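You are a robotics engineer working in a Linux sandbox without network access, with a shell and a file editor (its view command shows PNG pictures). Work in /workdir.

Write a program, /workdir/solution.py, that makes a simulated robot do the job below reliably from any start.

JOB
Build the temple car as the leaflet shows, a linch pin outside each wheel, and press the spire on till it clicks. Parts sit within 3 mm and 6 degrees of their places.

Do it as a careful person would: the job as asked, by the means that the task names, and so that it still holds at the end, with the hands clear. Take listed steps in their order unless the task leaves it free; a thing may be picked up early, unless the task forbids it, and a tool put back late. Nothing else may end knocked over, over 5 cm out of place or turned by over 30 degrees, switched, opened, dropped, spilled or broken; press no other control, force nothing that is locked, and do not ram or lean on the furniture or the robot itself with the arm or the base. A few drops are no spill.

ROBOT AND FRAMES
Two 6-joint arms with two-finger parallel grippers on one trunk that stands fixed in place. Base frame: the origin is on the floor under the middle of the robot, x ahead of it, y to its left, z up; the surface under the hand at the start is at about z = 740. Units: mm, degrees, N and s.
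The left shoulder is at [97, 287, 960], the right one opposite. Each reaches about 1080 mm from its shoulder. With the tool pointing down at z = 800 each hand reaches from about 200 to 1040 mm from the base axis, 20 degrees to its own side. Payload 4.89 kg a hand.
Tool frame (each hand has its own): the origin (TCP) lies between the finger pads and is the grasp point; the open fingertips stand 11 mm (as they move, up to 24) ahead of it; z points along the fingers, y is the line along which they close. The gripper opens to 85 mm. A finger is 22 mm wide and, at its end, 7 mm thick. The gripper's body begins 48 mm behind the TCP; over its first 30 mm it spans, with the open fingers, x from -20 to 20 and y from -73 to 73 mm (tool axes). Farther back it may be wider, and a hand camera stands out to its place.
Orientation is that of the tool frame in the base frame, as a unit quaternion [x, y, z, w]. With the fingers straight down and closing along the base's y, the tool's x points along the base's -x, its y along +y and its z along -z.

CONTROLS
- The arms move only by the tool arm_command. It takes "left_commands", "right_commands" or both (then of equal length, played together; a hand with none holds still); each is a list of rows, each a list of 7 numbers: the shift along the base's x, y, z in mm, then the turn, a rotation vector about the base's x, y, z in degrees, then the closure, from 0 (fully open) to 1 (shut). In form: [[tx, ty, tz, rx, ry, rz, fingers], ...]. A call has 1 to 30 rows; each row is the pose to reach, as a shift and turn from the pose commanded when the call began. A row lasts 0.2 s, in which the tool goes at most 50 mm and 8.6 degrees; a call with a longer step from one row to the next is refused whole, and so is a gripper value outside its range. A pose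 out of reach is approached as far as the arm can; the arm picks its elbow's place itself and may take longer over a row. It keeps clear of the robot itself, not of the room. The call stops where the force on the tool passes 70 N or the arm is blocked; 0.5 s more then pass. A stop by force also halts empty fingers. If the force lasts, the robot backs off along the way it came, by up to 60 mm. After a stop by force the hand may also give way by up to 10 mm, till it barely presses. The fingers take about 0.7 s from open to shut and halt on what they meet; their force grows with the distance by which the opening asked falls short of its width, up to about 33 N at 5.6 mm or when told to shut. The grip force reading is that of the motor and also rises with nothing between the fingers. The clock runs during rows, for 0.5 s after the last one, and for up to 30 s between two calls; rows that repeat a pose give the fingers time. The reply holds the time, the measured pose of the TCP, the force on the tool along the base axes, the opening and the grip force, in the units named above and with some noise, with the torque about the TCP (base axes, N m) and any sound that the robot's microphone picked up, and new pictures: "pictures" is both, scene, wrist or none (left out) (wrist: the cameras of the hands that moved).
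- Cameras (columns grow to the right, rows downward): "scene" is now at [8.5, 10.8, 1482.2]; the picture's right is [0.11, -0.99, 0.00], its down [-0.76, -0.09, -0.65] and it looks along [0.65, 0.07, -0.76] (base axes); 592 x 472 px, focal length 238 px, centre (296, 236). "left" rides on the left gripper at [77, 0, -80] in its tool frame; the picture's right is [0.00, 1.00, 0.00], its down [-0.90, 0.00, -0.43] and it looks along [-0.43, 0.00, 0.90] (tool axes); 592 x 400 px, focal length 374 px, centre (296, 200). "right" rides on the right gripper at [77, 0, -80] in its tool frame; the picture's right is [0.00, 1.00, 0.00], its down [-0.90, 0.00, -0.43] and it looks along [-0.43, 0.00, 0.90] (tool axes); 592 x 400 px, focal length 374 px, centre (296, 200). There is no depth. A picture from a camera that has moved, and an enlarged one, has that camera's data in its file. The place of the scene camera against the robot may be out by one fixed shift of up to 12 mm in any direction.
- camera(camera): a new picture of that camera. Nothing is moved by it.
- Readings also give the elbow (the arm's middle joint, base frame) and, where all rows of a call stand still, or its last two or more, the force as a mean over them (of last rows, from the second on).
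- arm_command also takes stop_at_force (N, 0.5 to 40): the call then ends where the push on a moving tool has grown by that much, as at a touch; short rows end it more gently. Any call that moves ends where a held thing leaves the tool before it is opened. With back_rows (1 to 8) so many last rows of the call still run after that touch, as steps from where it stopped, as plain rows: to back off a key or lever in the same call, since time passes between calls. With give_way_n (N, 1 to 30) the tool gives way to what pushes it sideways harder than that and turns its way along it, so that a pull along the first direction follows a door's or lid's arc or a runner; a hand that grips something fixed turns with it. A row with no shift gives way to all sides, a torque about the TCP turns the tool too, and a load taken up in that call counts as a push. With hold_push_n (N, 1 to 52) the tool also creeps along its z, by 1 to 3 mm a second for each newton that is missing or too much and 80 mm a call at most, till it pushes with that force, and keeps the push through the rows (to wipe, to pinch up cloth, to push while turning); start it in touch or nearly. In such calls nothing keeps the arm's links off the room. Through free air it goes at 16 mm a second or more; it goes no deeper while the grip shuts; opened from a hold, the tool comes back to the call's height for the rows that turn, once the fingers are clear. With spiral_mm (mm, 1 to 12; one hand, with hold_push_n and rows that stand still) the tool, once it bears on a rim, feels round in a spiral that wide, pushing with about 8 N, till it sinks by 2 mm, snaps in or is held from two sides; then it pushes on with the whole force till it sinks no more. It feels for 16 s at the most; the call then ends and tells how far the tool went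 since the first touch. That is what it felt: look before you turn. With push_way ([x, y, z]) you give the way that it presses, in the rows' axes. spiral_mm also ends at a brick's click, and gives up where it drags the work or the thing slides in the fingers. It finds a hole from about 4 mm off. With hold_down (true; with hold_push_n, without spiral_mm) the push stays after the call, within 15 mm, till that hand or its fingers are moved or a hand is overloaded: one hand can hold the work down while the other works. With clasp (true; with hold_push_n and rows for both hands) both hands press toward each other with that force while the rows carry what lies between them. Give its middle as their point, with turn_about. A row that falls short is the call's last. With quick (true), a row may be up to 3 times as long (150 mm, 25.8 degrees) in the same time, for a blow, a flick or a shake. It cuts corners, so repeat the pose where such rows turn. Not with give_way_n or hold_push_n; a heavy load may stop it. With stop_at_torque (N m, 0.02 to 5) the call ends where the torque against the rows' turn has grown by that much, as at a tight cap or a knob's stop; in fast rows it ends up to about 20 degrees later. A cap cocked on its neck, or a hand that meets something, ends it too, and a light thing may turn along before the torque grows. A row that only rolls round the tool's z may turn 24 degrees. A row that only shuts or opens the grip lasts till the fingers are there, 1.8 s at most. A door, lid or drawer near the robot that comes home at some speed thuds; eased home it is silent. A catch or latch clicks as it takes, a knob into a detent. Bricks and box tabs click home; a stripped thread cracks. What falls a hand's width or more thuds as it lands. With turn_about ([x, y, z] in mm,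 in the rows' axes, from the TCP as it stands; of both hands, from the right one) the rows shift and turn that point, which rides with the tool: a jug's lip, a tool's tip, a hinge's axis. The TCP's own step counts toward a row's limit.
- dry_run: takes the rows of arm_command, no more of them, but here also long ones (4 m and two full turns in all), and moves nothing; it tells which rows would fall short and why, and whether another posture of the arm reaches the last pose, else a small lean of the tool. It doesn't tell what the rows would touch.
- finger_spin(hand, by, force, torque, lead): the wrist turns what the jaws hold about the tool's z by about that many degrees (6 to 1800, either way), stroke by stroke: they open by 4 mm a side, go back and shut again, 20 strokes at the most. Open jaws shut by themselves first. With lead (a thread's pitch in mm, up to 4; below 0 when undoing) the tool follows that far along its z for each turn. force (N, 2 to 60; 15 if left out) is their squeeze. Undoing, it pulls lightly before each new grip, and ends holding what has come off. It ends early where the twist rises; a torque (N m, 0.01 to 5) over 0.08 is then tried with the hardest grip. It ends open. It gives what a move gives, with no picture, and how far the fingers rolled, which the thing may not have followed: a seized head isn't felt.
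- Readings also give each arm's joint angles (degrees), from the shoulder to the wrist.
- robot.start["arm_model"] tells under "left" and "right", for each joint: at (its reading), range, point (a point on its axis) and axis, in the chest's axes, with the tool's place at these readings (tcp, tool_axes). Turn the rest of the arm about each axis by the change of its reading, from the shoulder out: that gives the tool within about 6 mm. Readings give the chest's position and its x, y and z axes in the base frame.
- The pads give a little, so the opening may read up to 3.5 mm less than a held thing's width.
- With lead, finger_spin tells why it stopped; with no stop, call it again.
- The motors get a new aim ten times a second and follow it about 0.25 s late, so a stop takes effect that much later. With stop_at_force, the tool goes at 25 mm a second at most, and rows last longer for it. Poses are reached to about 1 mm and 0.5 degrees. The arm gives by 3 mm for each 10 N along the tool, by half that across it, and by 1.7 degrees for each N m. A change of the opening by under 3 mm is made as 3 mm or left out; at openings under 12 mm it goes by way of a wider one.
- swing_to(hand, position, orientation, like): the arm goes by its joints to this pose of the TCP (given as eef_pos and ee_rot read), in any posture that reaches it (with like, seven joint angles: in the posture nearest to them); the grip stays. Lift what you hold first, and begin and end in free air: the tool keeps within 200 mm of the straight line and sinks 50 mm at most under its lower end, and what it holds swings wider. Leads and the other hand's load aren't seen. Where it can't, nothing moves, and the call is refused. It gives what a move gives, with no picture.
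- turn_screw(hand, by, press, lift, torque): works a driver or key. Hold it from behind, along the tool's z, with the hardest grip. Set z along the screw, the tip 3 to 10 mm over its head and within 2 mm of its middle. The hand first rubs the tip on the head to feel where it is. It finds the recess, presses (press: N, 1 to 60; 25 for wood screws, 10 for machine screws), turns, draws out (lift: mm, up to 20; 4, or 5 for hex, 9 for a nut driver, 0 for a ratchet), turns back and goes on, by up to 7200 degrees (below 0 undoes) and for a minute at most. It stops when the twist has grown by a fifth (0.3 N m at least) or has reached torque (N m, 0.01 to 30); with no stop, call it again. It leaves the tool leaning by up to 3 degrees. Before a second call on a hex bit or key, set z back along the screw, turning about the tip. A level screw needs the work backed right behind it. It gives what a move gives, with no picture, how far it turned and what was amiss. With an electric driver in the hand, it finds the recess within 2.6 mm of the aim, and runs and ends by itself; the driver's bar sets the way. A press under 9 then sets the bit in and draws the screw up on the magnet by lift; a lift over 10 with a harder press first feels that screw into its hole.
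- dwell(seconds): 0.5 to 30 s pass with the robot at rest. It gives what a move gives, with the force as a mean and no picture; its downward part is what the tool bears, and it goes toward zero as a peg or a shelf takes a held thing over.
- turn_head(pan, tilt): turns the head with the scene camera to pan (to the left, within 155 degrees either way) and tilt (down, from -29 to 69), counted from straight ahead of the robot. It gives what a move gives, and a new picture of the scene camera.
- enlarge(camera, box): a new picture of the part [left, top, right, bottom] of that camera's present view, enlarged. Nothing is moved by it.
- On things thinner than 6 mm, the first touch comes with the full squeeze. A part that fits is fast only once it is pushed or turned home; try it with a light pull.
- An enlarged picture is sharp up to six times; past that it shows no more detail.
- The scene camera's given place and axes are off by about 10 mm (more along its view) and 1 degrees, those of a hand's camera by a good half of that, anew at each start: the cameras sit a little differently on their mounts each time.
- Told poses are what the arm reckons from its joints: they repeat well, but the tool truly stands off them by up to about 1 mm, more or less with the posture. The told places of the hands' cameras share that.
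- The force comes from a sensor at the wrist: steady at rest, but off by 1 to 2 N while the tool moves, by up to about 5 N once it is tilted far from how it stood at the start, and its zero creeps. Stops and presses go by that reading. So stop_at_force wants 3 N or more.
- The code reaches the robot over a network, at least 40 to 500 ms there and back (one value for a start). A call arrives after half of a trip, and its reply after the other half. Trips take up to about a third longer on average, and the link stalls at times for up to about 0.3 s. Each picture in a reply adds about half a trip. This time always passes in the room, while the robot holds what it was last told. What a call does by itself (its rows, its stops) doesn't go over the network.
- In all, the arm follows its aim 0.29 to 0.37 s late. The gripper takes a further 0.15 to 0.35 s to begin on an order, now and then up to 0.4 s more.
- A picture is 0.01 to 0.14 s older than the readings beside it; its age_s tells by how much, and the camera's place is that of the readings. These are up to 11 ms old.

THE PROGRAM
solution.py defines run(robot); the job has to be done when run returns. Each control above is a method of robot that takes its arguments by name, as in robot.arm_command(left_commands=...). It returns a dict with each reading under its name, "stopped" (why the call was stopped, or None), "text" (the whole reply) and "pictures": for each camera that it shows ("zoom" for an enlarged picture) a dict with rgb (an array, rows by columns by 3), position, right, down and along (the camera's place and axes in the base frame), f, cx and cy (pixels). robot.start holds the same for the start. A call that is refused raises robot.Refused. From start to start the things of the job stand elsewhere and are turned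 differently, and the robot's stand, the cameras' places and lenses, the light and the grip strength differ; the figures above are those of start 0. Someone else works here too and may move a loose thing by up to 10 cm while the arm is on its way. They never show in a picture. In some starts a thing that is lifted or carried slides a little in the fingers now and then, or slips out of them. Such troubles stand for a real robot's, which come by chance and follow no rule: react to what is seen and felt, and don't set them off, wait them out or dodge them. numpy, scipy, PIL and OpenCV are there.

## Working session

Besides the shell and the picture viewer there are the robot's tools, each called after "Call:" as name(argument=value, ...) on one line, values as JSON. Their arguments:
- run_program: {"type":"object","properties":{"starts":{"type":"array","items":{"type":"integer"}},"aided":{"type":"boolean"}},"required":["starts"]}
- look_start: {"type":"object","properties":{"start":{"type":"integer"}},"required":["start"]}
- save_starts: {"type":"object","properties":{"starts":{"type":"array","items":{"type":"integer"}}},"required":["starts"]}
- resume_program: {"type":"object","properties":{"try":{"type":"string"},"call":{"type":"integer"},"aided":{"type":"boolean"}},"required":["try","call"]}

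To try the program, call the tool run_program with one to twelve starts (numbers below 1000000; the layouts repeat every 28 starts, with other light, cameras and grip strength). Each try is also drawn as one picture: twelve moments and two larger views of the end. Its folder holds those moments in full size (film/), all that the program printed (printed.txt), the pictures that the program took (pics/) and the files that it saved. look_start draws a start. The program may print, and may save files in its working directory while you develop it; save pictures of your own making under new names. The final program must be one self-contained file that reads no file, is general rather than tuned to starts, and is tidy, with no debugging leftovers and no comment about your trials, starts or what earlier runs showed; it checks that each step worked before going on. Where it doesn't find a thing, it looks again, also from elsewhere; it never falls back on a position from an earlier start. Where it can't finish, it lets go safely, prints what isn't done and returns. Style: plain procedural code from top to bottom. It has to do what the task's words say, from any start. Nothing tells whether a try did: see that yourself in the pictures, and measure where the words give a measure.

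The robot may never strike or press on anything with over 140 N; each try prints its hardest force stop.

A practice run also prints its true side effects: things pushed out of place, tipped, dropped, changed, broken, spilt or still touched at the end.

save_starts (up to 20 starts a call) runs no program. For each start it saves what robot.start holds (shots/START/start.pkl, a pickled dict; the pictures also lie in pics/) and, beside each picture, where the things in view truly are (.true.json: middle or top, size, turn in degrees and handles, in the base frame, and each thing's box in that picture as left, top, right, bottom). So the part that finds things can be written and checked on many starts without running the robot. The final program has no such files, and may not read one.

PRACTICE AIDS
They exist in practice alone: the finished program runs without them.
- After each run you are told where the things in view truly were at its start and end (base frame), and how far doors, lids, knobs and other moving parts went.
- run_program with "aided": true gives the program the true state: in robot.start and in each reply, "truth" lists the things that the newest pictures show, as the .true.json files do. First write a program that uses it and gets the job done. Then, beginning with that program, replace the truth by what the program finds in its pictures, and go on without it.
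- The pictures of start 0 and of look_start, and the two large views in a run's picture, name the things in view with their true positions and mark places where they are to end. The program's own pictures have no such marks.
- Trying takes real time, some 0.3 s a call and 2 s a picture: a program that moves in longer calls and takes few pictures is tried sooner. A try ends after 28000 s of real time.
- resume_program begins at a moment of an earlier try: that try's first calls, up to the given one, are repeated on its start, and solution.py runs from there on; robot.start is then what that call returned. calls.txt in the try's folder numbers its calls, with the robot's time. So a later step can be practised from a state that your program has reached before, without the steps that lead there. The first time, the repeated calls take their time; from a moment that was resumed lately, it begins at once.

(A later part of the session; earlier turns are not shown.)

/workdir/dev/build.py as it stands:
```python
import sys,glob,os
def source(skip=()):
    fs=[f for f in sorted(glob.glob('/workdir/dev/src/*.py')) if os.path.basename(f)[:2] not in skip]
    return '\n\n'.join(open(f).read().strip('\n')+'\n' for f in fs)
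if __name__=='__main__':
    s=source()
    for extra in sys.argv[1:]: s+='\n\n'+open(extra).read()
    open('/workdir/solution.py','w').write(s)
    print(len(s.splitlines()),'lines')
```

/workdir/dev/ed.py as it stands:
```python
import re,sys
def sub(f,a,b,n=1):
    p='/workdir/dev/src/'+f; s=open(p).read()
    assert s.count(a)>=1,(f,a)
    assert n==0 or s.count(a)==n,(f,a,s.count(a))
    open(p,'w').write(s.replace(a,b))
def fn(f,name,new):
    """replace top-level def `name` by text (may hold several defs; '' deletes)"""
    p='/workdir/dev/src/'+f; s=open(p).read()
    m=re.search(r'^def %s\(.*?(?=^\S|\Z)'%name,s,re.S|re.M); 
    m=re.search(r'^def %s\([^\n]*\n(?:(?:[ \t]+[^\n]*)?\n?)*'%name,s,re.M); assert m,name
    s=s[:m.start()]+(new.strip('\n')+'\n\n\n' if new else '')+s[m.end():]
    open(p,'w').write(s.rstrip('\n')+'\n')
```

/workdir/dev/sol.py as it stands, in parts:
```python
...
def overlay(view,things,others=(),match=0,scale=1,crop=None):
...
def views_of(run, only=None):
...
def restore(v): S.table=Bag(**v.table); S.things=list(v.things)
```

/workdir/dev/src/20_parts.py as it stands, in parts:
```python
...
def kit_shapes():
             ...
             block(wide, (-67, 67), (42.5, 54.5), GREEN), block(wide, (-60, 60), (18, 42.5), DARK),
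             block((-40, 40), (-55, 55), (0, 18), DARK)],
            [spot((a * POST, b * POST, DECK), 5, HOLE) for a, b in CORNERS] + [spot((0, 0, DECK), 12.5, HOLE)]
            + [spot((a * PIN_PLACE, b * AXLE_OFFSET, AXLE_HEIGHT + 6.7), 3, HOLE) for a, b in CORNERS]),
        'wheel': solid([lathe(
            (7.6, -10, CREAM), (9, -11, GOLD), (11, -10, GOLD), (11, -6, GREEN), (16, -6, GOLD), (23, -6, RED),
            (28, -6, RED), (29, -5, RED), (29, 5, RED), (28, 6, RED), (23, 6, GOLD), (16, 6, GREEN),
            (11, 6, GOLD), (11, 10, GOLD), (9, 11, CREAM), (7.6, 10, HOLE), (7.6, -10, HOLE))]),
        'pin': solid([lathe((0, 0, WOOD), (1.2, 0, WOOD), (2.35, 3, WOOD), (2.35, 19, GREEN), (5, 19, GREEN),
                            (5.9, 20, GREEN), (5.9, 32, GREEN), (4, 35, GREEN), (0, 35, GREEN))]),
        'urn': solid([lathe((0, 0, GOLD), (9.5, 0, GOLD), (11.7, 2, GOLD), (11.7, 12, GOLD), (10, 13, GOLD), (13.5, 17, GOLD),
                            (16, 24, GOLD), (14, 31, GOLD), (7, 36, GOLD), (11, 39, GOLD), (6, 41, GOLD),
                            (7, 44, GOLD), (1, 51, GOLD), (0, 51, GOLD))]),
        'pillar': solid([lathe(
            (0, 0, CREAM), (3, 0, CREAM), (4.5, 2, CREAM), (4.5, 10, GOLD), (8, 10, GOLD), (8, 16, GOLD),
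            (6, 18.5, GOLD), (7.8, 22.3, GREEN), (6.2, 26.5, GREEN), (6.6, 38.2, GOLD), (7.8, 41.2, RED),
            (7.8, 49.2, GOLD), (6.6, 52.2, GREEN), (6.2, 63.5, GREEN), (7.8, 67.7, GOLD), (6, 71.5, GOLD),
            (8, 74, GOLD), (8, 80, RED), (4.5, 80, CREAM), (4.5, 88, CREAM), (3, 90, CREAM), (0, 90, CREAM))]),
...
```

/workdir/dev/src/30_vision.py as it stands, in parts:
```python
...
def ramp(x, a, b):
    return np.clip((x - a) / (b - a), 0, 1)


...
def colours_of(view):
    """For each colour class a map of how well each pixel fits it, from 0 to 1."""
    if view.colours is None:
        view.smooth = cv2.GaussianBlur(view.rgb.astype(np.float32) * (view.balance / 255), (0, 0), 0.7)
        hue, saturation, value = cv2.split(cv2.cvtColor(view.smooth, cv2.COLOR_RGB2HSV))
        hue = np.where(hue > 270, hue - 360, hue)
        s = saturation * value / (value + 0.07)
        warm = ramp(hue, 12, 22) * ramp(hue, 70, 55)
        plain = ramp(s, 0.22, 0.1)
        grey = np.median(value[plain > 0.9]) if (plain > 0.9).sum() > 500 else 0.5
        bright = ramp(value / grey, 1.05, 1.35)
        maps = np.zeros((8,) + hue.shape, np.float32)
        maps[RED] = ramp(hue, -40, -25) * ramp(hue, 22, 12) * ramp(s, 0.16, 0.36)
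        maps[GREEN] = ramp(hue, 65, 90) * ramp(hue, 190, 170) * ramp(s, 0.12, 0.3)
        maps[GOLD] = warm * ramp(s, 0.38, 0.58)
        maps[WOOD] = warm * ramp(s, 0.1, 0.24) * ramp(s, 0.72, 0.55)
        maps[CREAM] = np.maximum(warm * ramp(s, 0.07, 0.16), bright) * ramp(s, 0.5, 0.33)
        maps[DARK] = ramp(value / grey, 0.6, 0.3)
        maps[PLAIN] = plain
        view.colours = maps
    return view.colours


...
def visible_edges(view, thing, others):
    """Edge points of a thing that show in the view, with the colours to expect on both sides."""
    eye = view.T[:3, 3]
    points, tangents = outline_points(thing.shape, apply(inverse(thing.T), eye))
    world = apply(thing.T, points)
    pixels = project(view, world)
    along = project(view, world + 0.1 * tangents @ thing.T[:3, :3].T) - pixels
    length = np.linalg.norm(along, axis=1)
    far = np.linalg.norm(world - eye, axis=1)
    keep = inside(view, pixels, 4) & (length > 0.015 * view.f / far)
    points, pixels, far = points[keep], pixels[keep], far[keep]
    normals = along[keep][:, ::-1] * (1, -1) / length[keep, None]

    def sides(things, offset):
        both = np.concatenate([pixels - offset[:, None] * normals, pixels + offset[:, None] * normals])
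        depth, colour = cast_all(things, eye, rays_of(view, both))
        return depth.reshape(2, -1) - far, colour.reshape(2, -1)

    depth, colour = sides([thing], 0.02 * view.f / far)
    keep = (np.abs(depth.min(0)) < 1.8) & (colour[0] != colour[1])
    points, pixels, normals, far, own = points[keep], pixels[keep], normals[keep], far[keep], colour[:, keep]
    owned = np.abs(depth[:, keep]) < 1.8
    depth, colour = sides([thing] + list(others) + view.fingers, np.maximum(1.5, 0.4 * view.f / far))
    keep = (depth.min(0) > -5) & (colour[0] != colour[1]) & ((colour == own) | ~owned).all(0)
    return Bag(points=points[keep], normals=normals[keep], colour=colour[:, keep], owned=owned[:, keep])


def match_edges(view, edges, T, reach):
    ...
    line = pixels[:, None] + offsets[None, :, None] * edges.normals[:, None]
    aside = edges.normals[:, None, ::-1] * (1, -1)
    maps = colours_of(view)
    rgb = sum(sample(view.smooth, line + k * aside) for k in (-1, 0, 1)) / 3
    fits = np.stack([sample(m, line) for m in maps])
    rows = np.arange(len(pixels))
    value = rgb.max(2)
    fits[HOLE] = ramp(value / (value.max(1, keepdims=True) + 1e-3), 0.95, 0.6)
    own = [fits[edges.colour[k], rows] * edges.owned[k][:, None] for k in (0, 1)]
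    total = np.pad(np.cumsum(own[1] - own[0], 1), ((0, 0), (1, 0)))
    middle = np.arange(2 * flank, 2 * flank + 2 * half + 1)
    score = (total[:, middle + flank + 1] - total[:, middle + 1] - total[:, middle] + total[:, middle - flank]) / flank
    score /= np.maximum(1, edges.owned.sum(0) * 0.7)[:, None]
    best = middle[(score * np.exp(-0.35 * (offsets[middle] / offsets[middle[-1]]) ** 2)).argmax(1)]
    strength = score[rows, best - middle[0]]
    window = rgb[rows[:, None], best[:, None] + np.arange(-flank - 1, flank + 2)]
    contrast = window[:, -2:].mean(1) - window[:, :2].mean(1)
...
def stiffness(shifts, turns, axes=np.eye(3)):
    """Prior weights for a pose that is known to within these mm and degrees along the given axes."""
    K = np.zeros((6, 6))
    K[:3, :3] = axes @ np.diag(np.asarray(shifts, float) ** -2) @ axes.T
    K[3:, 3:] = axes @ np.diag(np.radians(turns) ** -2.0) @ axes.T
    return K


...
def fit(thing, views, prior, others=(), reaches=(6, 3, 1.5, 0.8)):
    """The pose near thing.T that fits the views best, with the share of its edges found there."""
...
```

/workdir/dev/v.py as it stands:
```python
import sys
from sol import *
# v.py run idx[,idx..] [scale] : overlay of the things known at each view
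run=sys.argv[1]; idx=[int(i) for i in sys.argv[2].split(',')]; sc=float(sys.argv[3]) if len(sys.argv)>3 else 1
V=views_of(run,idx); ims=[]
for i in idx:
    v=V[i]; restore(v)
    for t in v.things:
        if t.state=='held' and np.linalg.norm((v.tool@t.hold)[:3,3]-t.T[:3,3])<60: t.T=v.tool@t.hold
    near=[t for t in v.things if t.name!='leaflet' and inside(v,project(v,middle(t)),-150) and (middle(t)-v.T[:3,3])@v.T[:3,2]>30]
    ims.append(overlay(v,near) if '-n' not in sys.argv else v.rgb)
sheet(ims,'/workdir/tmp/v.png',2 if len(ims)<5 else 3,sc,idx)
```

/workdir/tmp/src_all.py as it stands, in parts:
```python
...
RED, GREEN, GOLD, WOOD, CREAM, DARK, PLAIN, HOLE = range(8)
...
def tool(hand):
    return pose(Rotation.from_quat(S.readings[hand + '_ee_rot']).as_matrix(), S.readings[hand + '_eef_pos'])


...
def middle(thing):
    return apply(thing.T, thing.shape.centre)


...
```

View /workdir/tmp/v1.png

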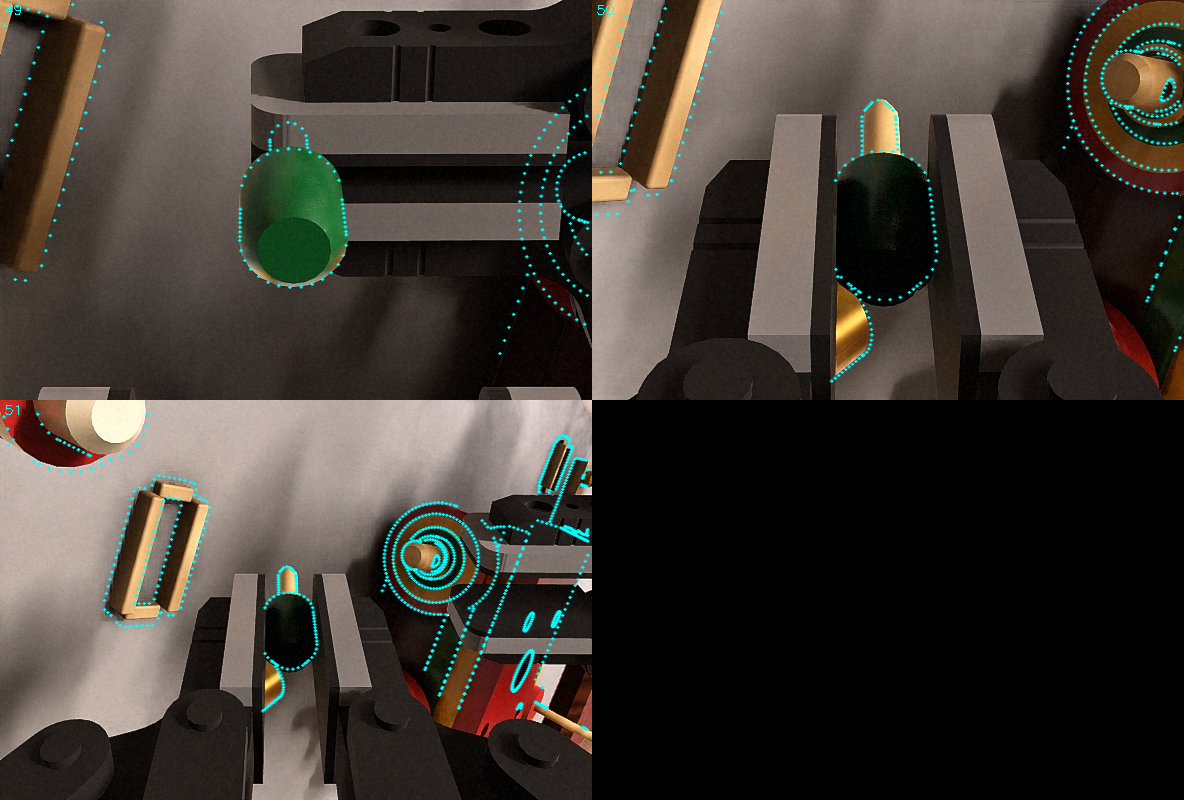

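View /workdir/tmp/v.png

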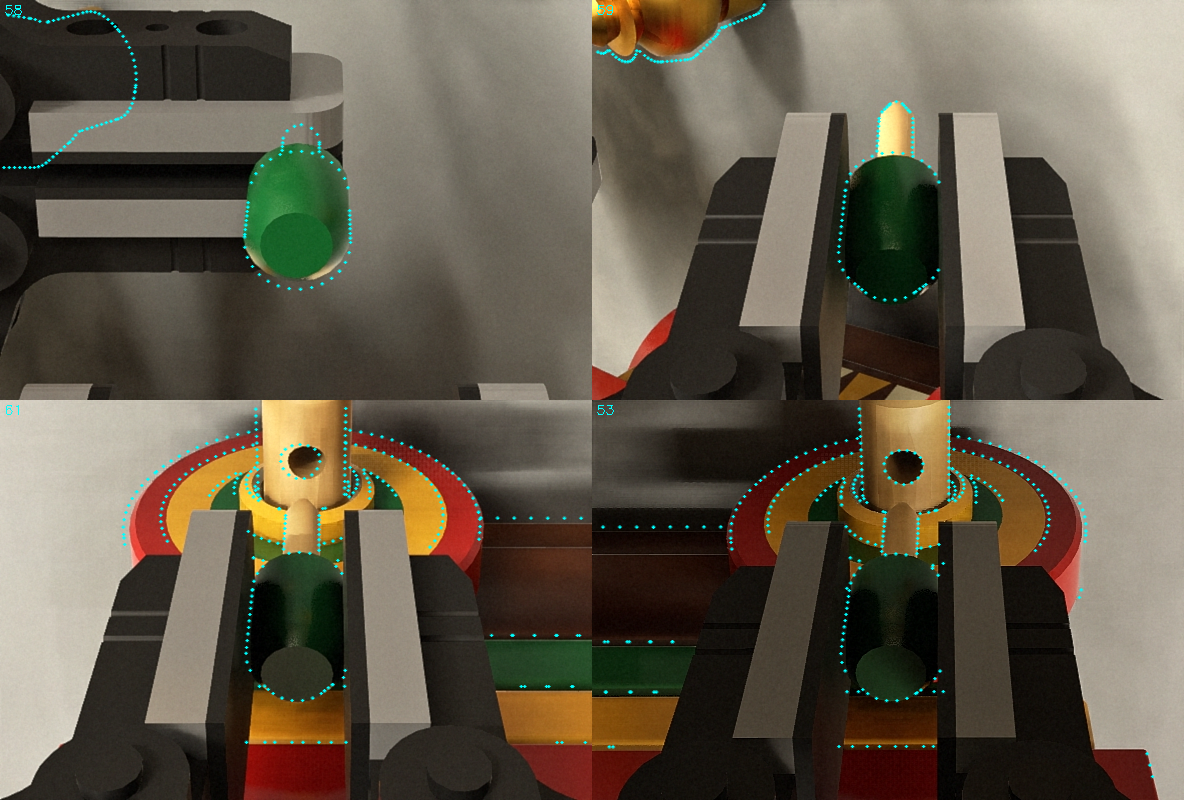

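```bash
cd /workdir; cat > solution.py <<'E'
import numpy as np, pickle
def run(robot):
    print(list(robot.start)); print(robot.start['text'][:900])
    h='left'; w=robot.start[h+'_grip_width']
    def go(rows,tag,**k):
        r=robot.arm_command(left_commands=rows,**k)
        t=[l for l in r['text'].splitlines() if not l.startswith(('left','right','chest','head','clock'))]
        print(tag,r['left_eef_pos'],r['left_ft_force'],r['left_grip_width'],t,[k for k in r if k not in robot.start]); return r
    go([[0,0,0,0,0,0,1]]*8,'press20',hold_push_n=20)
    go([[0,0,0,0,0,0,0.6]],'open')
    go([[0,0,12,0,0,0,0.6]]*3,'up')
    go([[0,0,0,0,0,0,1]],'shut')
    for f in (10,20,30,40,52): go([[0,0,0,0,0,0,1]]*8,'press%d'%f,hold_push_n=f)
    go([[0,0,0,0,0,0,0.6]],'open')
    go([[0,0,20*k,0,0,0,0.6] for k in (1,2,3,3)],'up',pictures='both')
E
```

```text
(no output)
```

Call:
resume_program(try="010_start0", call=438, aided=true)

```text
start 0: the program ran to its end; ended at 1033 s after 11 calls; force stops 0; side effects: none; picture: runs/011_start0/film.png
truly, at the start (base frame, mm): car body middle [580.0, 43.0, 779.0], turned -176.0 degrees; car wheel middle [802.0, 184.0, 768.0], turned -12.0 degrees; linch pin middle [761.0, 5.0, 746.0], turned 79.0 degrees; car pillar middle [530.0, 280.0, 787.0], turned -90.0 degrees; car wheel middle [524.0, 353.0, 768.0], turned 70.0 degrees; linch pin middle [690.0, 182.0, 746.0], turned 90.0 degrees; car pillar middle [590.0, 280.0, 787.0], turned -90.0 degrees; car wheel middle [713.0, -99.0, 768.0], turned 6.0 degrees; linch pin middle [737.0, 74.0, 746.0], turned -85.0 degrees; car pillar middle [530.0, -280.0, 787.0], turned -90.0 degrees; car wheel middle [683.0, -389.0, 768.0], turned -53.0 degrees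; linch pin middle [768.0, -247.0, 746.0], turned -3.0 degrees; car pillar middle [590.0, -280.0, 787.0], turned -90.0 degrees; little brass urn middle [663.0, -175.0, 765.0], turned 16.0 degrees; car canopy middle [832.0, 407.0, 795.0], turned -59.0 degrees; green roof tier middle [806.0, -343.0, 752.0], turned 169.0 degrees
truly, at the end (base frame, mm): car body middle [638.0, 42.0, 779.0], turned -176.0 degrees; car wheel middle [578.0, 83.0, 771.0], turned 5.0 degrees; car wheel middle [585.0, -8.0, 771.0], turned 4.0 degrees; linch pin middle [710.0, 94.0, 777.0], turned -71.0 degrees; car pillar middle [605.0, 71.0, 853.0], turned -101.0 degrees; car wheel middle [699.0, 1.0, 771.0], turned -176.0 degrees; linch pin middle [559.0, 81.0, 777.0], turned 79.0 degrees; car pillar middle [610.0, 8.0, 853.0], turned -71.0 degrees; car wheel middle [692.0, 92.0, 771.0], turned -176.0 degrees; linch pin middle [717.0, 2.0, 777.0], turned -71.0 degrees; car pillar middle [667.0, 75.0, 853.0], turned -71.0 degrees; little brass urn middle [639.0, 42.0, 831.0], turned 50.0 degrees; car canopy middle [639.0, 42.0, 943.0], turned -86.0 degrees; green roof tier middle [640.0, 41.0, 927.0], turned -156.0 degrees; red roof tier middle [639.0, 41.0, 951.0], turned -114.0 degrees; yellow roof tier middle [639.0, 41.0, 975.0], turned 103.0 degrees
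['stopped', 'text', 'clock', 'left_eef_pos', 'left_ee_rot', 'left_ft_force', 'left_ft_torque', 'left_grip_width', 'left_grip_force', 'left_joint angles', 'left_elbow', 'right_eef_pos', 'right_ee_rot', 'right_ft_force', 'right_ft_torque', 'right_grip_width', 'right_grip_force', 'right_joint angles', 'right_elbow', "left joints allow a turn about the tool's z of", 'chest position', 'chest axes', 'head pan, tilt', 'truth', 'pictures', 'arm_model']
clock: 1008.4
left_eef_pos: [639.2, 43.4, 1028.8]
left_ee_rot: [0.767, 0.641, -0.003, 0.004]
left_ft_force: [0.3, 0.3, 2.0]
left_ft_torque: [-0.08, 0.01, 0.02]
left_grip_width: 24.0
left_grip_force: 32.7
left_joint angles: [21.6, 26.6, 0.0, 73.5, 100.4, 89.4, -78.5]
left_elbow: [235.1, 343.0, 1339.9]
right_eef_pos: [429.7, -559.4, 1009.6]
right_ee_rot: [0.001, 1.0, -0.001, 0.0]
right_ft_force: [0.5, 0.2, -0.4]
right_ft_torque: [-0.02, 0.07, 0.0]
right_grip_width: 31.3
right_grip_force: 0.0
right_joint angles: [-40.4, -13.8, 0.0, 121.8, 108.0, 90.1, -40.3]
right_elbow: [-12.0, -348.9, 1373.0]
left joints allow a turn about the tool's z of: [90.0, -250.0]
chest position: [0.1, -0.0, 959.9]
chest axes: [[1.0, 0.0, 0.0], [0.0, 1.0, 0.0], [0.0, 0.0, 1.0]]
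head pan, tilt: [6.5, 49.5]
press20 [639.1, 42.7, 1026.7] [0.0, 1.0, 19.6] 24.0 ['heard: snap'] ['left_mean force', 'right_mean force', 'heard']
open [639.1, 42.8, 1026.8] [0.1, 0.8, 0.7] 34.0 [] ['left_mean force', 'right_mean force']
up [639.1, 43.7, 1028.8] [0.0, 0.5, 0.5] 34.0 [] ['left_mean force', 'right_mean force']
shut [638.2, 43.8, 1028.9] [0.3, 0.6, 1.3] 24.0 [] ['left_mean force', 'right_mean force']
press10 [638.8, 43.3, 1028.9] [-0.2, 1.2, 9.4] 24.0 [] ['left_mean force', 'right_mean force']
press20 [639.0, 43.0, 1028.7] [-0.5, 2.1, 21.3] 24.0 [] ['left_mean force', 'right_mean force']
press30 [639.2, 42.6, 1028.6] [-0.9, 2.4, 30.4] 24.0 [] ['left_mean force', 'right_mean force']
press40 [639.4, 42.6, 1010.7] [-1.2, 1.6, 37.9] 23.6 [] ['left_mean force', 'right_mean force']
press52 [639.8, 42.5, 1010.5] [-2.3, 1.9, 53.0] 23.6 [] ['left_mean force', 'right_mean force']
open [640.3, 42.5, 1011.9] [0.2, 0.5, 0.7] 33.7 ['heard: pop'] ['left_mean force', 'right_mean force', 'heard']
up [638.5, 42.9, 1044.9] [0.2, 0.6, 0.2] 33.7 [] []
```

```bash
cd /workdir; cat > solution.py <<'E'
import numpy as np, pickle
def run(robot):
    h='left'
    def go(rows,tag,**k):
        r=robot.arm_command(left_commands=rows,**k)
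        sp=[(t.get('name'),t.get('middle')) for t in r.get('truth',[]) if 'spire' in str(t.get('name'))]
        print(tag,r['clock'],r['left_eef_pos'],r['left_ft_force'],r['left_grip_width'],r.get('heard'),r['stopped'],sp); return r
    go([[0,0,0,0,0,0,1]]*2,'still',pictures='wrist')
    for f in (6,10,15,20): go([[0,0,0,0,0,0,1]]*6,'press%d'%f,hold_push_n=f)
    go([[0,0,0,0,0,0,1]]*3,'still',pictures='wrist')
    go([[0,0,0,0,0,0,0.6]],'open')
    go([[0,0,0,0,0,0,0.6]]*3,'still')
    go([[0,0,12,0,0,0,0.6]]*3,'up')
    go([[0,0,0,0,0,0,0.6]]*3,'still')
    go([[0,0,20*k,0,0,0,0.6] for k in (1,2,3,3)],'up',pictures='wrist')
E
```

```text
(no output)
```

Call:
resume_program(try="010_start0", call=438, aided=true)

```text
start 0: the program ran to its end; ended at 1028 s after 11 calls; force stops 0; side effects: none; picture: runs/012_start0/film.png
truly, at the start (base frame, mm): car body middle [580.0, 43.0, 779.0], turned -176.0 degrees; car wheel middle [802.0, 184.0, 768.0], turned -12.0 degrees; linch pin middle [761.0, 5.0, 746.0], turned 79.0 degrees; car pillar middle [530.0, 280.0, 787.0], turned -90.0 degrees; car wheel middle [524.0, 353.0, 768.0], turned 70.0 degrees; linch pin middle [690.0, 182.0, 746.0], turned 90.0 degrees; car pillar middle [590.0, 280.0, 787.0], turned -90.0 degrees; car wheel middle [713.0, -99.0, 768.0], turned 6.0 degrees; linch pin middle [737.0, 74.0, 746.0], turned -85.0 degrees; car pillar middle [530.0, -280.0, 787.0], turned -90.0 degrees; car wheel middle [683.0, -389.0, 768.0], turned -53.0 degrees; linch pin middle [768.0, -247.0, 746.0], turned -3.0 degrees; car pillar middle [590.0, -280.0, 787.0], turned -90.0 degrees; little brass urn middle [663.0, -175.0, 765.0], turned 16.0 degrees; car canopy middle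 [832.0, 407.0, 795.0], turned -59.0 degrees; green roof tier middle [806.0, -343.0, 752.0], turned 169.0 degrees
truly, at the end (base frame, mm): car body middle [638.0, 42.0, 779.0], turned -176.0 degrees; car wheel middle [578.0, 84.0, 771.0], turned 5.0 degrees; linch pin middle [567.0, -10.0, 777.0], turned 79.0 degrees; car wheel middle [585.0, -8.0, 771.0], turned 4.0 degrees; linch pin middle [710.0, 94.0, 777.0], turned -71.0 degrees; car pillar middle [605.0, 71.0, 853.0], turned -101.0 degrees; car wheel middle [699.0, 1.0, 771.0], turned -176.0 degrees; linch pin middle [559.0, 81.0, 777.0], turned 79.0 degrees; car pillar middle [610.0, 8.0, 853.0], turned -71.0 degrees; car wheel middle [691.0, 92.0, 771.0], turned -176.0 degrees; linch pin middle [717.0, 2.0, 777.0], turned -71.0 degrees; car pillar middle [667.0, 76.0, 853.0], turned -71.0 degrees; little brass urn middle [638.0, 42.0, 831.0], turned 50.0 degrees; car canopy middle [639.0, 42.0, 943.0], turned -86.0 degrees; green roof tier middle [640.0, 42.0, 927.0], turned -156.0 degrees; red roof tier middle [639.0, 42.0, 951.0], turned -114.0 degrees
still 1009.6 [639.2, 43.5, 1028.8] [0.6, 0.2, 1.9] 24.0 None None []
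press6 1011.7 [639.3, 43.4, 1028.7] [0.4, 0.3, 5.3] 24.0 None None []
press10 1013.8 [639.4, 43.3, 1028.5] [0.1, 0.5, 9.3] 24.0 None None []
press15 1015.8 [639.2, 43.0, 1028.1] [0.3, 0.9, 14.4] 24.0 None None []
press20 1017.8 [639.5, 43.0, 1026.8] [-0.7, 0.9, 20.1] 24.0 snap None []
still 1019.2 [639.5, 43.0, 1026.7] [-0.6, 0.7, 20.2] 24.0 None None []
open 1021.7 [639.4, 43.1, 1026.9] [0.0, 0.8, 1.0] 34.0 None None []
still 1023.1 [639.4, 43.1, 1026.9] [-0.2, 0.8, 1.3] 34.0 None None []
up 1024.5 [638.2, 43.7, 1029.0] [0.2, 0.5, 0.6] 34.0 None None []
still 1026.2 [638.2, 43.7, 1029.0] [0.2, 0.9, 0.7] 34.0 None None []
up 1027.8 [638.3, 43.7, 1088.5] [0.4, 0.6, 0.5] 34.0 None None []
```

```bash
cd /workdir; cat > solution.py <<'E'
import numpy as np, pickle
from scipy.spatial.transform import Rotation
def run(robot):
    def go(rows,tag,**k):
        r=robot.arm_command(left_commands=rows,**k)
        print(tag,r['clock'],r['left_eef_pos'],r['left_ft_force'],r['left_ft_torque'],r['left_grip_width'],r.get('heard'),(r['stopped'] or '')[:30]); return r
    y=Rotation.from_quat(robot.start['left_ee_rot']).as_matrix()[:,1]*3.5
    go([[0,0,0,0,0,0,0.6]],'open')
    go([[y[0],y[1],10*k,0,0,0,0.6] for k in (1,2,3,4,4)],'up')
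    go([[0,0,0,0,0,0,1]],'shut')
    go([[0,0,-2*k,0,0,0,1] for k in range(1,10)],'touch',stop_at_force=4)
    for f in (12,20,30,40,50): go([[0,0,0,0,0,0,1]]*6,'press%d'%f,hold_push_n=f)
    go([[0,0,5*k,0,0,0,1] for k in range(1,16)],'up',pictures='wrist')
    go([[0,0,20,0,0,0,0.3]]*6,'still',pictures='wrist')
E
```

```text
(no output)
```

Call:
resume_program(try="010_start0", call=438)

```text
start 0: the program ran to its end; ended at 1032 s after 11 calls; force stops 0; side effects: none; picture: runs/013_start0/film.png
truly, at the start (base frame, mm): car body middle [580.0, 43.0, 779.0], turned -176.0 degrees; car wheel middle [802.0, 184.0, 768.0], turned -12.0 degrees; linch pin middle [761.0, 5.0, 746.0], turned 79.0 degrees; car pillar middle [530.0, 280.0, 787.0], turned -90.0 degrees; car wheel middle [524.0, 353.0, 768.0], turned 70.0 degrees; linch pin middle [690.0, 182.0, 746.0], turned 90.0 degrees; car pillar middle [590.0, 280.0, 787.0], turned -90.0 degrees; car wheel middle [713.0, -99.0, 768.0], turned 6.0 degrees; linch pin middle [737.0, 74.0, 746.0], turned -85.0 degrees; car pillar middle [530.0, -280.0, 787.0], turned -90.0 degrees; car wheel middle [683.0, -389.0, 768.0], turned -53.0 degrees; linch pin middle [768.0, -247.0, 746.0], turned -3.0 degrees; car pillar middle [590.0, -280.0, 787.0], turned -90.0 degrees; little brass urn middle [663.0, -175.0, 765.0], turned 16.0 degrees; car canopy middle [832.0, 407.0, 795.0], turned -59.0 degrees; green roof tier middle [806.0, -343.0, 752.0], turned 169.0 degrees
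truly, at the end (base frame, mm): car body middle [638.0, 42.0, 779.0], turned -176.0 degrees; car wheel middle [578.0, 83.0, 771.0], turned 5.0 degrees; linch pin middle [567.0, -10.0, 777.0], turned 79.0 degrees; car wheel middle [585.0, -8.0, 771.0], turned 4.0 degrees; linch pin middle [710.0, 94.0, 777.0], turned -71.0 degrees; car pillar middle [605.0, 71.0, 853.0], turned -101.0 degrees; car wheel middle [699.0, 1.0, 771.0], turned -176.0 degrees; linch pin middle [559.0, 81.0, 777.0], turned 79.0 degrees; car pillar middle [610.0, 8.0, 853.0], turned -71.0 degrees; car wheel middle [692.0, 92.0, 771.0], turned -176.0 degrees; linch pin middle [717.0, 2.0, 777.0], turned -71.0 degrees; car pillar middle [667.0, 76.0, 853.0], turned -71.0 degrees; little brass urn middle [639.0, 42.0, 831.0], turned 50.0 degrees; car canopy middle [640.0, 42.0, 943.0], turned -86.0 degrees; green roof tier middle [640.0, 41.0, 927.0], turned -156.0 degrees; red roof tier middle [639.0, 41.0, 951.0], turned -114.0 degrees
open 1010.0 [639.2, 43.5, 1028.9] [0.7, 0.7, 0.9] [-0.1, 0.09, 0.02] 34.3 None 
up 1011.9 [641.7, 42.8, 1068.4] [-0.2, 0.9, 0.3] [-0.12, -0.04, 0.0] 34.3 None 
shut 1013.5 [641.7, 42.8, 1068.4] [-0.3, 0.9, 0.3] [-0.12, -0.05, 0.0] 0.0 None 
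touch 1015.6 [641.7, 43.0, 1058.5] [-0.1, 1.0, 3.0] [-0.14, 0.0, 0.02] 0.0 None stopped in row 7 (left hand): 
press12 1017.6 [642.1, 42.7, 1058.2] [-0.1, 1.1, 13.3] [-0.12, 0.09, 0.01] 0.0 None 
press20 1019.6 [642.6, 42.8, 1057.0] [-1.4, 0.5, 19.0] [-0.16, 0.03, 0.01] 0.0 snap 
press30 1021.6 [642.7, 42.5, 1056.9] [-1.3, 0.5, 28.4] [-0.08, 0.1, 0.01] 0.0 None 
press40 1023.7 [642.7, 42.5, 1056.8] [-1.6, 1.1, 40.2] [-0.15, 0.14, 0.0] 0.0 None 
press50 1025.7 [642.4, 42.0, 1056.9] [-1.4, 2.5, 49.3] [-0.07, 0.22, -0.01] 0.0 None 
up 1029.5 [642.0, 42.2, 1106.1] [-0.1, 0.7, 0.1] [-0.09, -0.02, -0.01] 0.0 None 
still 1031.6 [641.9, 42.4, 1126.5] [0.1, 0.8, 0.5] [-0.12, 0.02, 0.01] 59.2 None
```

```bash
cd /workdir/dev
python3 - <<'E'
from ed import *
sub('30_vision.py',"""    keep = (depth.min(0) > -5) & (colour[0] != colour[1]) & ((colour == own) | ~owned).all(0)
""","""    keep = (depth.min(0) > -5) & (colour[0] != colour[1]) & ((colour == own) | ~owned).all(0)
    keep &= (colour.min(0) != GREEN) | (colour.max(0) != DARK)
""")
sub('30_vision.py',"""        maps[GREEN] = ramp(hue, 65, 90) * ramp(hue, 190, 170) * ramp(s, 0.12, 0.3)
""","""        maps[GREEN] = ramp(hue, 65, 90) * ramp(hue, 190, 170) * ramp(s, 0.12, 0.3)
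""")
sub('30_vision.py',"""    own = [fits[edges.colour[k], rows]""","""    fits[GREEN] = np.maximum(fits[GREEN], 0.7 * ramp(value / view.grey, 0.2, 0.1))
    own = [fits[edges.colour[k], rows]""")
sub('30_vision.py',"""        grey = np.median(value[plain > 0.9]) if (plain > 0.9).sum() > 500 else 0.5
""","""        pale = value[(plain > 0.9) & (value > 0.2)]
        grey = view.grey = np.median(pale) if len(pale) > 500 else 0.5
""")
E
cat > t12.py <<'E'
import sys
from sol import *
np.set_printoptions(precision=1,suppress=True,linewidth=200)
KEY={'wheel':'wheel','pin':'linch','urn':'urn','pillar':'pillar','canopy':'canopy','green tier':'green','red tier':'red roof','yellow tier':'yellow','spire':'spire','body':'body'}
def true_mid(v,t):
    c=[np.array(x['middle']) for x in v.truth or [] if KEY[t.name] in x['name'] and 'middle' in x]
    c=[x for x in c if np.linalg.norm(x-middle(t))<25]
    return min(c,key=lambda x:np.linalg.norm(x-middle(t))) if c else None
if __name__=='__main__':
  for run in sys.argv[2:]:
    for i,v in enumerate(views_of(run)):
        if 'check_load' not in v.caller: continue
        t=next(t for t in v.things if t.state=='held'); restore(v)
        if t.name not in sys.argv[1].split(','): continue
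        if np.linalg.norm((v.tool@t.hold)[:3,3]-t.T[:3,3])>3: continue
        t.T=v.tool@t.hold; others=[o for o in v.things if o is not t]
        f=fit(t,[v],stiffness([2,.5,2],[.5,2,2],v.tool[:3,:3]),others,(4,2,1,.6)); f.name=t.name
        m=true_mid(v,f)
        print(run,i,t.name,v.caller[-4],'share %.2f %d'%(f.share,f.count),'moved',(middle(f)-middle(t))@v.tool[:3,:3],'err',None if m is None else (middle(f)-m)@v.tool[:3,:3])
E
python3 t12.py pin,urn,spire,pillar 010_start0 010_start1 010_start8
```

```text
010_start0 24 pin pick share 0.81 31 moved [-0.1  0.5  0.4] err None
010_start0 25 pin put_down share 0.65 31 moved [-0.   0.5  0. ] err None
010_start0 27 pin pick share 0.98 65 moved [-0.4  0.3  0. ] err None
010_start0 28 pin put_down share 0.94 62 moved [-0.2  0.2  0.3] err None
010_start0 53 pin pick share 0.89 56 moved [-0.2  0.2 -0.5] err None
010_start0 54 pin hand_over share 0.85 55 moved [-0.   0.   0.1] err None
010_start0 56 pin hand_over share 0.69 55 moved [-0.   0.2 -0.4] err None
010_start0 58 pin insert share 0.92 37 moved [ 0.3  0.  -0.4] err None
010_start0 61 pin pick share 0.91 55 moved [-0.4  0.2  0.5] err None
010_start0 62 pin hand_over share 0.86 56 moved [-0.2  0.1  0.4] err None
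010_start0 64 pin hand_over share 0.95 57 moved [ 0.8  0.3 -1. ] err None
010_start0 66 pin insert share 0.86 51 moved [ 0.7 -0.  -0.8] err None
010_start0 69 pin pick share 0.94 71 moved [ 0.3  0.3 -0.7] err None
010_start0 70 pin put_down share 0.94 71 moved [ 0. -0. -0.] err None
010_start0 72 pin pick share 0.38 16 moved [-0.1  0.1 -0.2] err None
010_start0 73 pin hand_over share 0.53 17 moved [-0.1 -0.  -0.1] err None
010_start0 75 pin hand_over share 0.71 55 moved [ 0.1  0.2 -0.6] err None
010_start0 77 pin insert share 0.61 46 moved [ 0.9 -0.  -1.1] err None
010_start0 80 pin pick share 0.82 66 moved [ 0.6  0.2 -0.8] err None
010_start0 81 pin put_down share 0.95 64 moved [-0.2 -0.   0.1] err None
010_start0 83 pin pick share 0.91 54 moved [-0.4  0.3 -0.6] err None
010_start0 84 pin hand_over share 0.87 55 moved [ 0.1 -0.1 -0.1] err None
010_start0 86 pin hand_over share 0.71 55 moved [-0.3  0.2 -0.6] err None
010_start0 87 pin hand_over share 0.75 55 moved [-0.7  0.2  0. ] err None
010_start0 89 pin insert share 0.72 50 moved [ 0.8 -0.  -1. ] err None
010_start0 92 urn pick share 0.74 92 moved [ 0.5  0.2 -0.5] err None
010_start0 94 urn insert share 0.52 93 moved [-0.7 -0.1  0.6] err None
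010_start0 95 urn insert share 0.52 88 moved [-0.5  0.1  0.6] err None
010_start0 96 urn put_down share 0.77 90 moved [ 0.1  0.  -0.1] err None
010_start0 98 urn pick share 0.81 86 moved [ 0.1  0.2 -0.3] err None
010_start0 100 urn insert share 0.56 84 moved [-0.8 -0.1  0.7] err None
010_start0 103 pillar pick share 0.91 212 moved [ 0.2 -0.2  0.1] err None
010_start0 105 pillar insert share 0.84 192 moved [ 0.5  0.  -0.6] err None
010_start0 108 pillar pick share 0.85 229 moved [0.2 0.3 0.4] err None
010_start0 110 pillar insert share 0.88 207 moved [ 0.4 -0.  -0.6] err None
010_start0 113 pillar pick share 0.81 212 moved [-0.3  0.2 -0.4] err None
010_start0 115 pillar insert share 0.80 200 moved [ 0.3  0.  -0.3] err None
010_start0 118 pillar pick share 0.83 212 moved [-0.2  0.1  0.2] err None
010_start0 120 pillar insert share 0.83 213 moved [-0.  -0.   0.2] err None
010_start0 143 spire pick share 0.81 101 moved [-0.3  0.4  0.1] err None
010_start0 144 spire hand_over share 0.90 100 moved [-0.  -0.1 -0.1] err None
010_start0 146 spire hand_over share 0.59 81 moved [-0.5  0.2  0.3] err None
010_start0 148 spire insert share 0.56 75 moved [-0.4 -0.1  0.4] err None
010_start1 24 pin pick share 0.63 19 moved [ 0.3  0.  -0.3] err None
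010_start1 25 pin put_down share 0.61 28 moved [ 0.2 -0.1 -0.3] err None
010_start1 47 pin pick share 0.74 19 moved [-0.5  0.1  0. ] err None
010_start1 48 pin hand_over share 0.84 19 moved [-0.3  0.2 -0.2] err None
010_start1 50 pin hand_over share 0.95 56 moved [ 0.7  0.1 -1.4] err None
010_start1 51 pin hand_over share 1.00 56 moved [ 0.6  0.1 -1.4] err None
010_start8 48 pin pick share 0.76 17 moved [-0.1  0.1  0.2] err None
010_start8 49 pin hand_over share 0.64 22 moved [ 1.9  0.1 -0.9] err None
010_start8 51 pin hand_over share 0.86 56 moved [ 0.1 -0.   0.1] err None
010_start8 53 pin insert share 0.89 35 moved [ 0.2  0.  -0.2] err None
010_start8 56 pin pick share 0.81 68 moved [-0.1 -0.  -0.5] err None
010_start8 57 pin hand_over share 0.82 68 moved [ 0.2 -0.1 -0.3] err None
010_start8 59 pin hand_over share 0.88 58 moved [-0.4  0.2  0.2] err None
010_start8 61 pin insert share 0.58 43 moved [ 0.3  0.  -0.4] err None
010_start8 62 pin insert share 0.54 41 moved [ 0.5  0.  -0.8] err None
```

```bash
cd /workdir/dev; python3 - <<'E'
from sol import *
V=views_of('010_start0',[56,57,94]); 
for i in (56,57,94): print(i,str(V[i].truth)[:330])
E
python3 v.py 010_start0 92,94,143,146,148,149 0.8
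```

```text
56 [{'name': 'car body', 'centre': [638.0, 42.0, 779.0], 'size': [176.0, 162.0, 78.0], 'yaw': -176.0, 'tilt': 0, 'foot_top_z': [740.0, 818.0]}, {'name': 'car wheel', 'centre': [578.0, 84.0, 771.0], 'size': [22.0, 57.0, 57.0], 'yaw': 5.0, 'tilt': 1, 'foot_top_z': [742.0, 800.0]}, {'name': 'linch pin', 'centre': [735.0, -90.0, 810.0]
57 [{'name': 'car body', 'centre': [638.0, 42.0, 779.0], 'size': [176.0, 162.0, 78.0], 'yaw': -176.0, 'tilt': 0, 'foot_top_z': [740.0, 818.0]}, {'name': 'car wheel', 'centre': [578.0, 84.0, 771.0], 'size': [22.0, 57.0, 57.0], 'yaw': 5.0, 'tilt': 0, 'foot_top_z': [743.0, 800.0]}, {'name': 'linch pin', 'centre': [670.0, 44.0, 912.0],
94 [{'name': 'car body', 'centre': [638.0, 42.0, 779.0], 'size': [176.0, 162.0, 78.0], 'yaw': -176.0, 'tilt': 0, 'foot_top_z': [740.0, 818.0]}, {'name': 'car wheel', 'centre': [578.0, 83.0, 771.0], 'size': [22.0, 57.0, 57.0], 'yaw': 5.0, 'tilt': 3, 'foot_top_z': [741.0, 801.0]}, {'name': 'linch pin', 'centre': [567.0, -10.0, 777.0]
```

View /workdir/tmp/v.png

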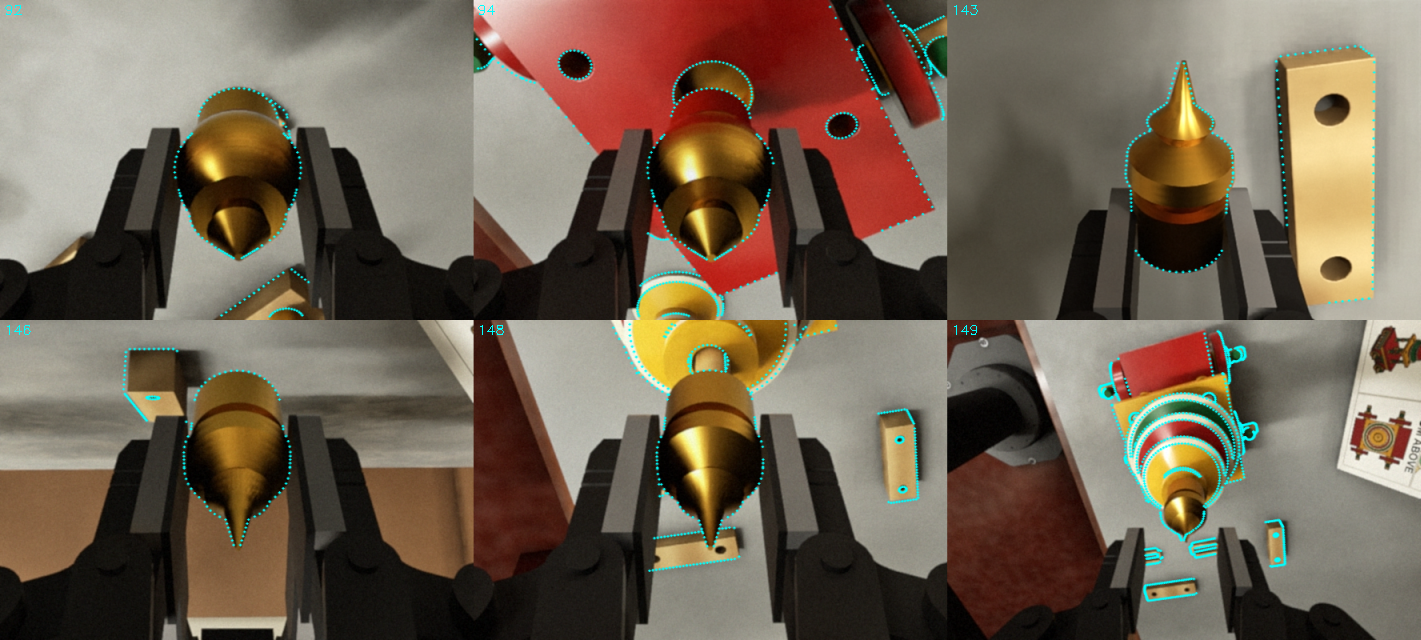

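```bash
cd /workdir/dev; python3 - <<'E'
from ed import *
sub('20_parts.py',"""(1.2, 0, WOOD), (2.35, 3, WOOD), (2.35, 19, GREEN), (5, 19, GREEN),
                            (5.9, 20, GREEN), (5.9, 32, GREEN)""","""(1.2, 0, WOOD), (2.4, 3, WOOD), (2.4, 19, GREEN), (5, 19, GREEN),
                            (6, 20, GREEN), (6, 32, GREEN)""")
E
sed -i "s/x\['middle'\]/x['centre']/; s/ and 'middle' in x//" t12.py
cat > t13.py <<'E'
from t12 import *
import collections
R=collections.defaultdict(list)
for run in sys.argv[1:]:
    for i,v in enumerate(views_of(run)):
        if 'check_load' not in v.caller: continue
        t=next(t for t in v.things if t.state=='held'); restore(v)
        if np.linalg.norm((v.tool@t.hold)[:3,3]-t.T[:3,3])>3: continue
        t.T=v.tool@t.hold; others=[o for o in v.things if o is not t]
        f=fit(t,[v],stiffness([20,.5,20],[.5,2,2],v.tool[:3,:3]),others,(4,2,1,.6)); f.name=t.name
        m=true_mid(v,f)
        if m is not None and f.count>40: R[t.name,round(abs(t.hold[2,2])),v.caller[-4] if t.name=='pin' else ''].append(np.r_[(middle(t)-m)@v.tool[:3,:3],(middle(f)-m)@v.tool[:3,:3],f.share*10])
for k,r in R.items(): r=np.array(r); print(k,len(r),'before',r[:,:3].mean(0),r[:,:3].std(0),'free fit',r[:,3:].mean(0),r[:,3:].std(0))
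E
python3 t13.py 010_start0 010_start1 010_start8
```

```text
('pin', 0, 'pick') 7 before [-0.2  0.   0.1] [0.4 0.5 0.4] free fit [-0.8  0.2  0.4  9. ] [0.4 0.5 0.8 0.7]
('pin', 0, 'put_down') 3 before [-0.5  0.5 -0.4] [0.4 0.3 0.5] free fit [-1.1  0.6  0.5  9.3] [0.4 0.3 0.6 0.1]
('wheel', 0, '') 26 before [ 0.1  0.1 -0.6] [0.5 0.3 0.5] free fit [ 0.1  0.1 -0.5  8.7] [0.5 0.4 0.4 0.2]
('pin', 0, 'hand_over') 4 before [-0.1  0.  -0.1] [0.2 0.6 0.3] free fit [-0.6  0.1  0.8  8.8] [0.3 0.6 0.3 0.3]
('pin', 1, 'hand_over') 9 before [-0.3 -0.7  0.4] [0.7 0.2 0.8] free fit [-0.8 -0.5  0.6  8.2] [0.8 0.2 1.  1.2]
('pin', 1, 'insert') 3 before [-0.6  0.   0.5] [0.2 0.1 1. ] free fit [ 3.2 -0.  -5.   6.9] [2.3 0.1 3.5 1.2]
('urn', 1, '') 6 before [ 0.6 -0.  -0.5] [0.4 0.4 0.4] free fit [ 0.4  0.  -0.3  6.5] [0.8 0.4 0.5 1.2]
('pillar', 1, '') 8 before [-0.1  0.5  0.2] [0.3 0.2 0.4] free fit [0.  0.6 0.  8.4] [0.3 0.2 0.6 0.3]
('canopy', 1, '') 2 before [-0.   0.8 -0.1] [0.2 0.5 0.1] free fit [ 0.3  0.9 -0.7  9.1] [0.2 0.4 0.3 0. ]
('green tier', 1, '') 2 before [-0.1  0.3 -0.5] [0.6 0.3 0.4] free fit [ 0.2  0.4 -0.8  8.9] [0.4 0.2 0.2 0.5]
('red tier', 1, '') 1 before [ 0.7  0.8 -0.5] [0. 0. 0.] free fit [ 0.8  0.8 -0.5  9.3] [0. 0. 0. 0.]
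```

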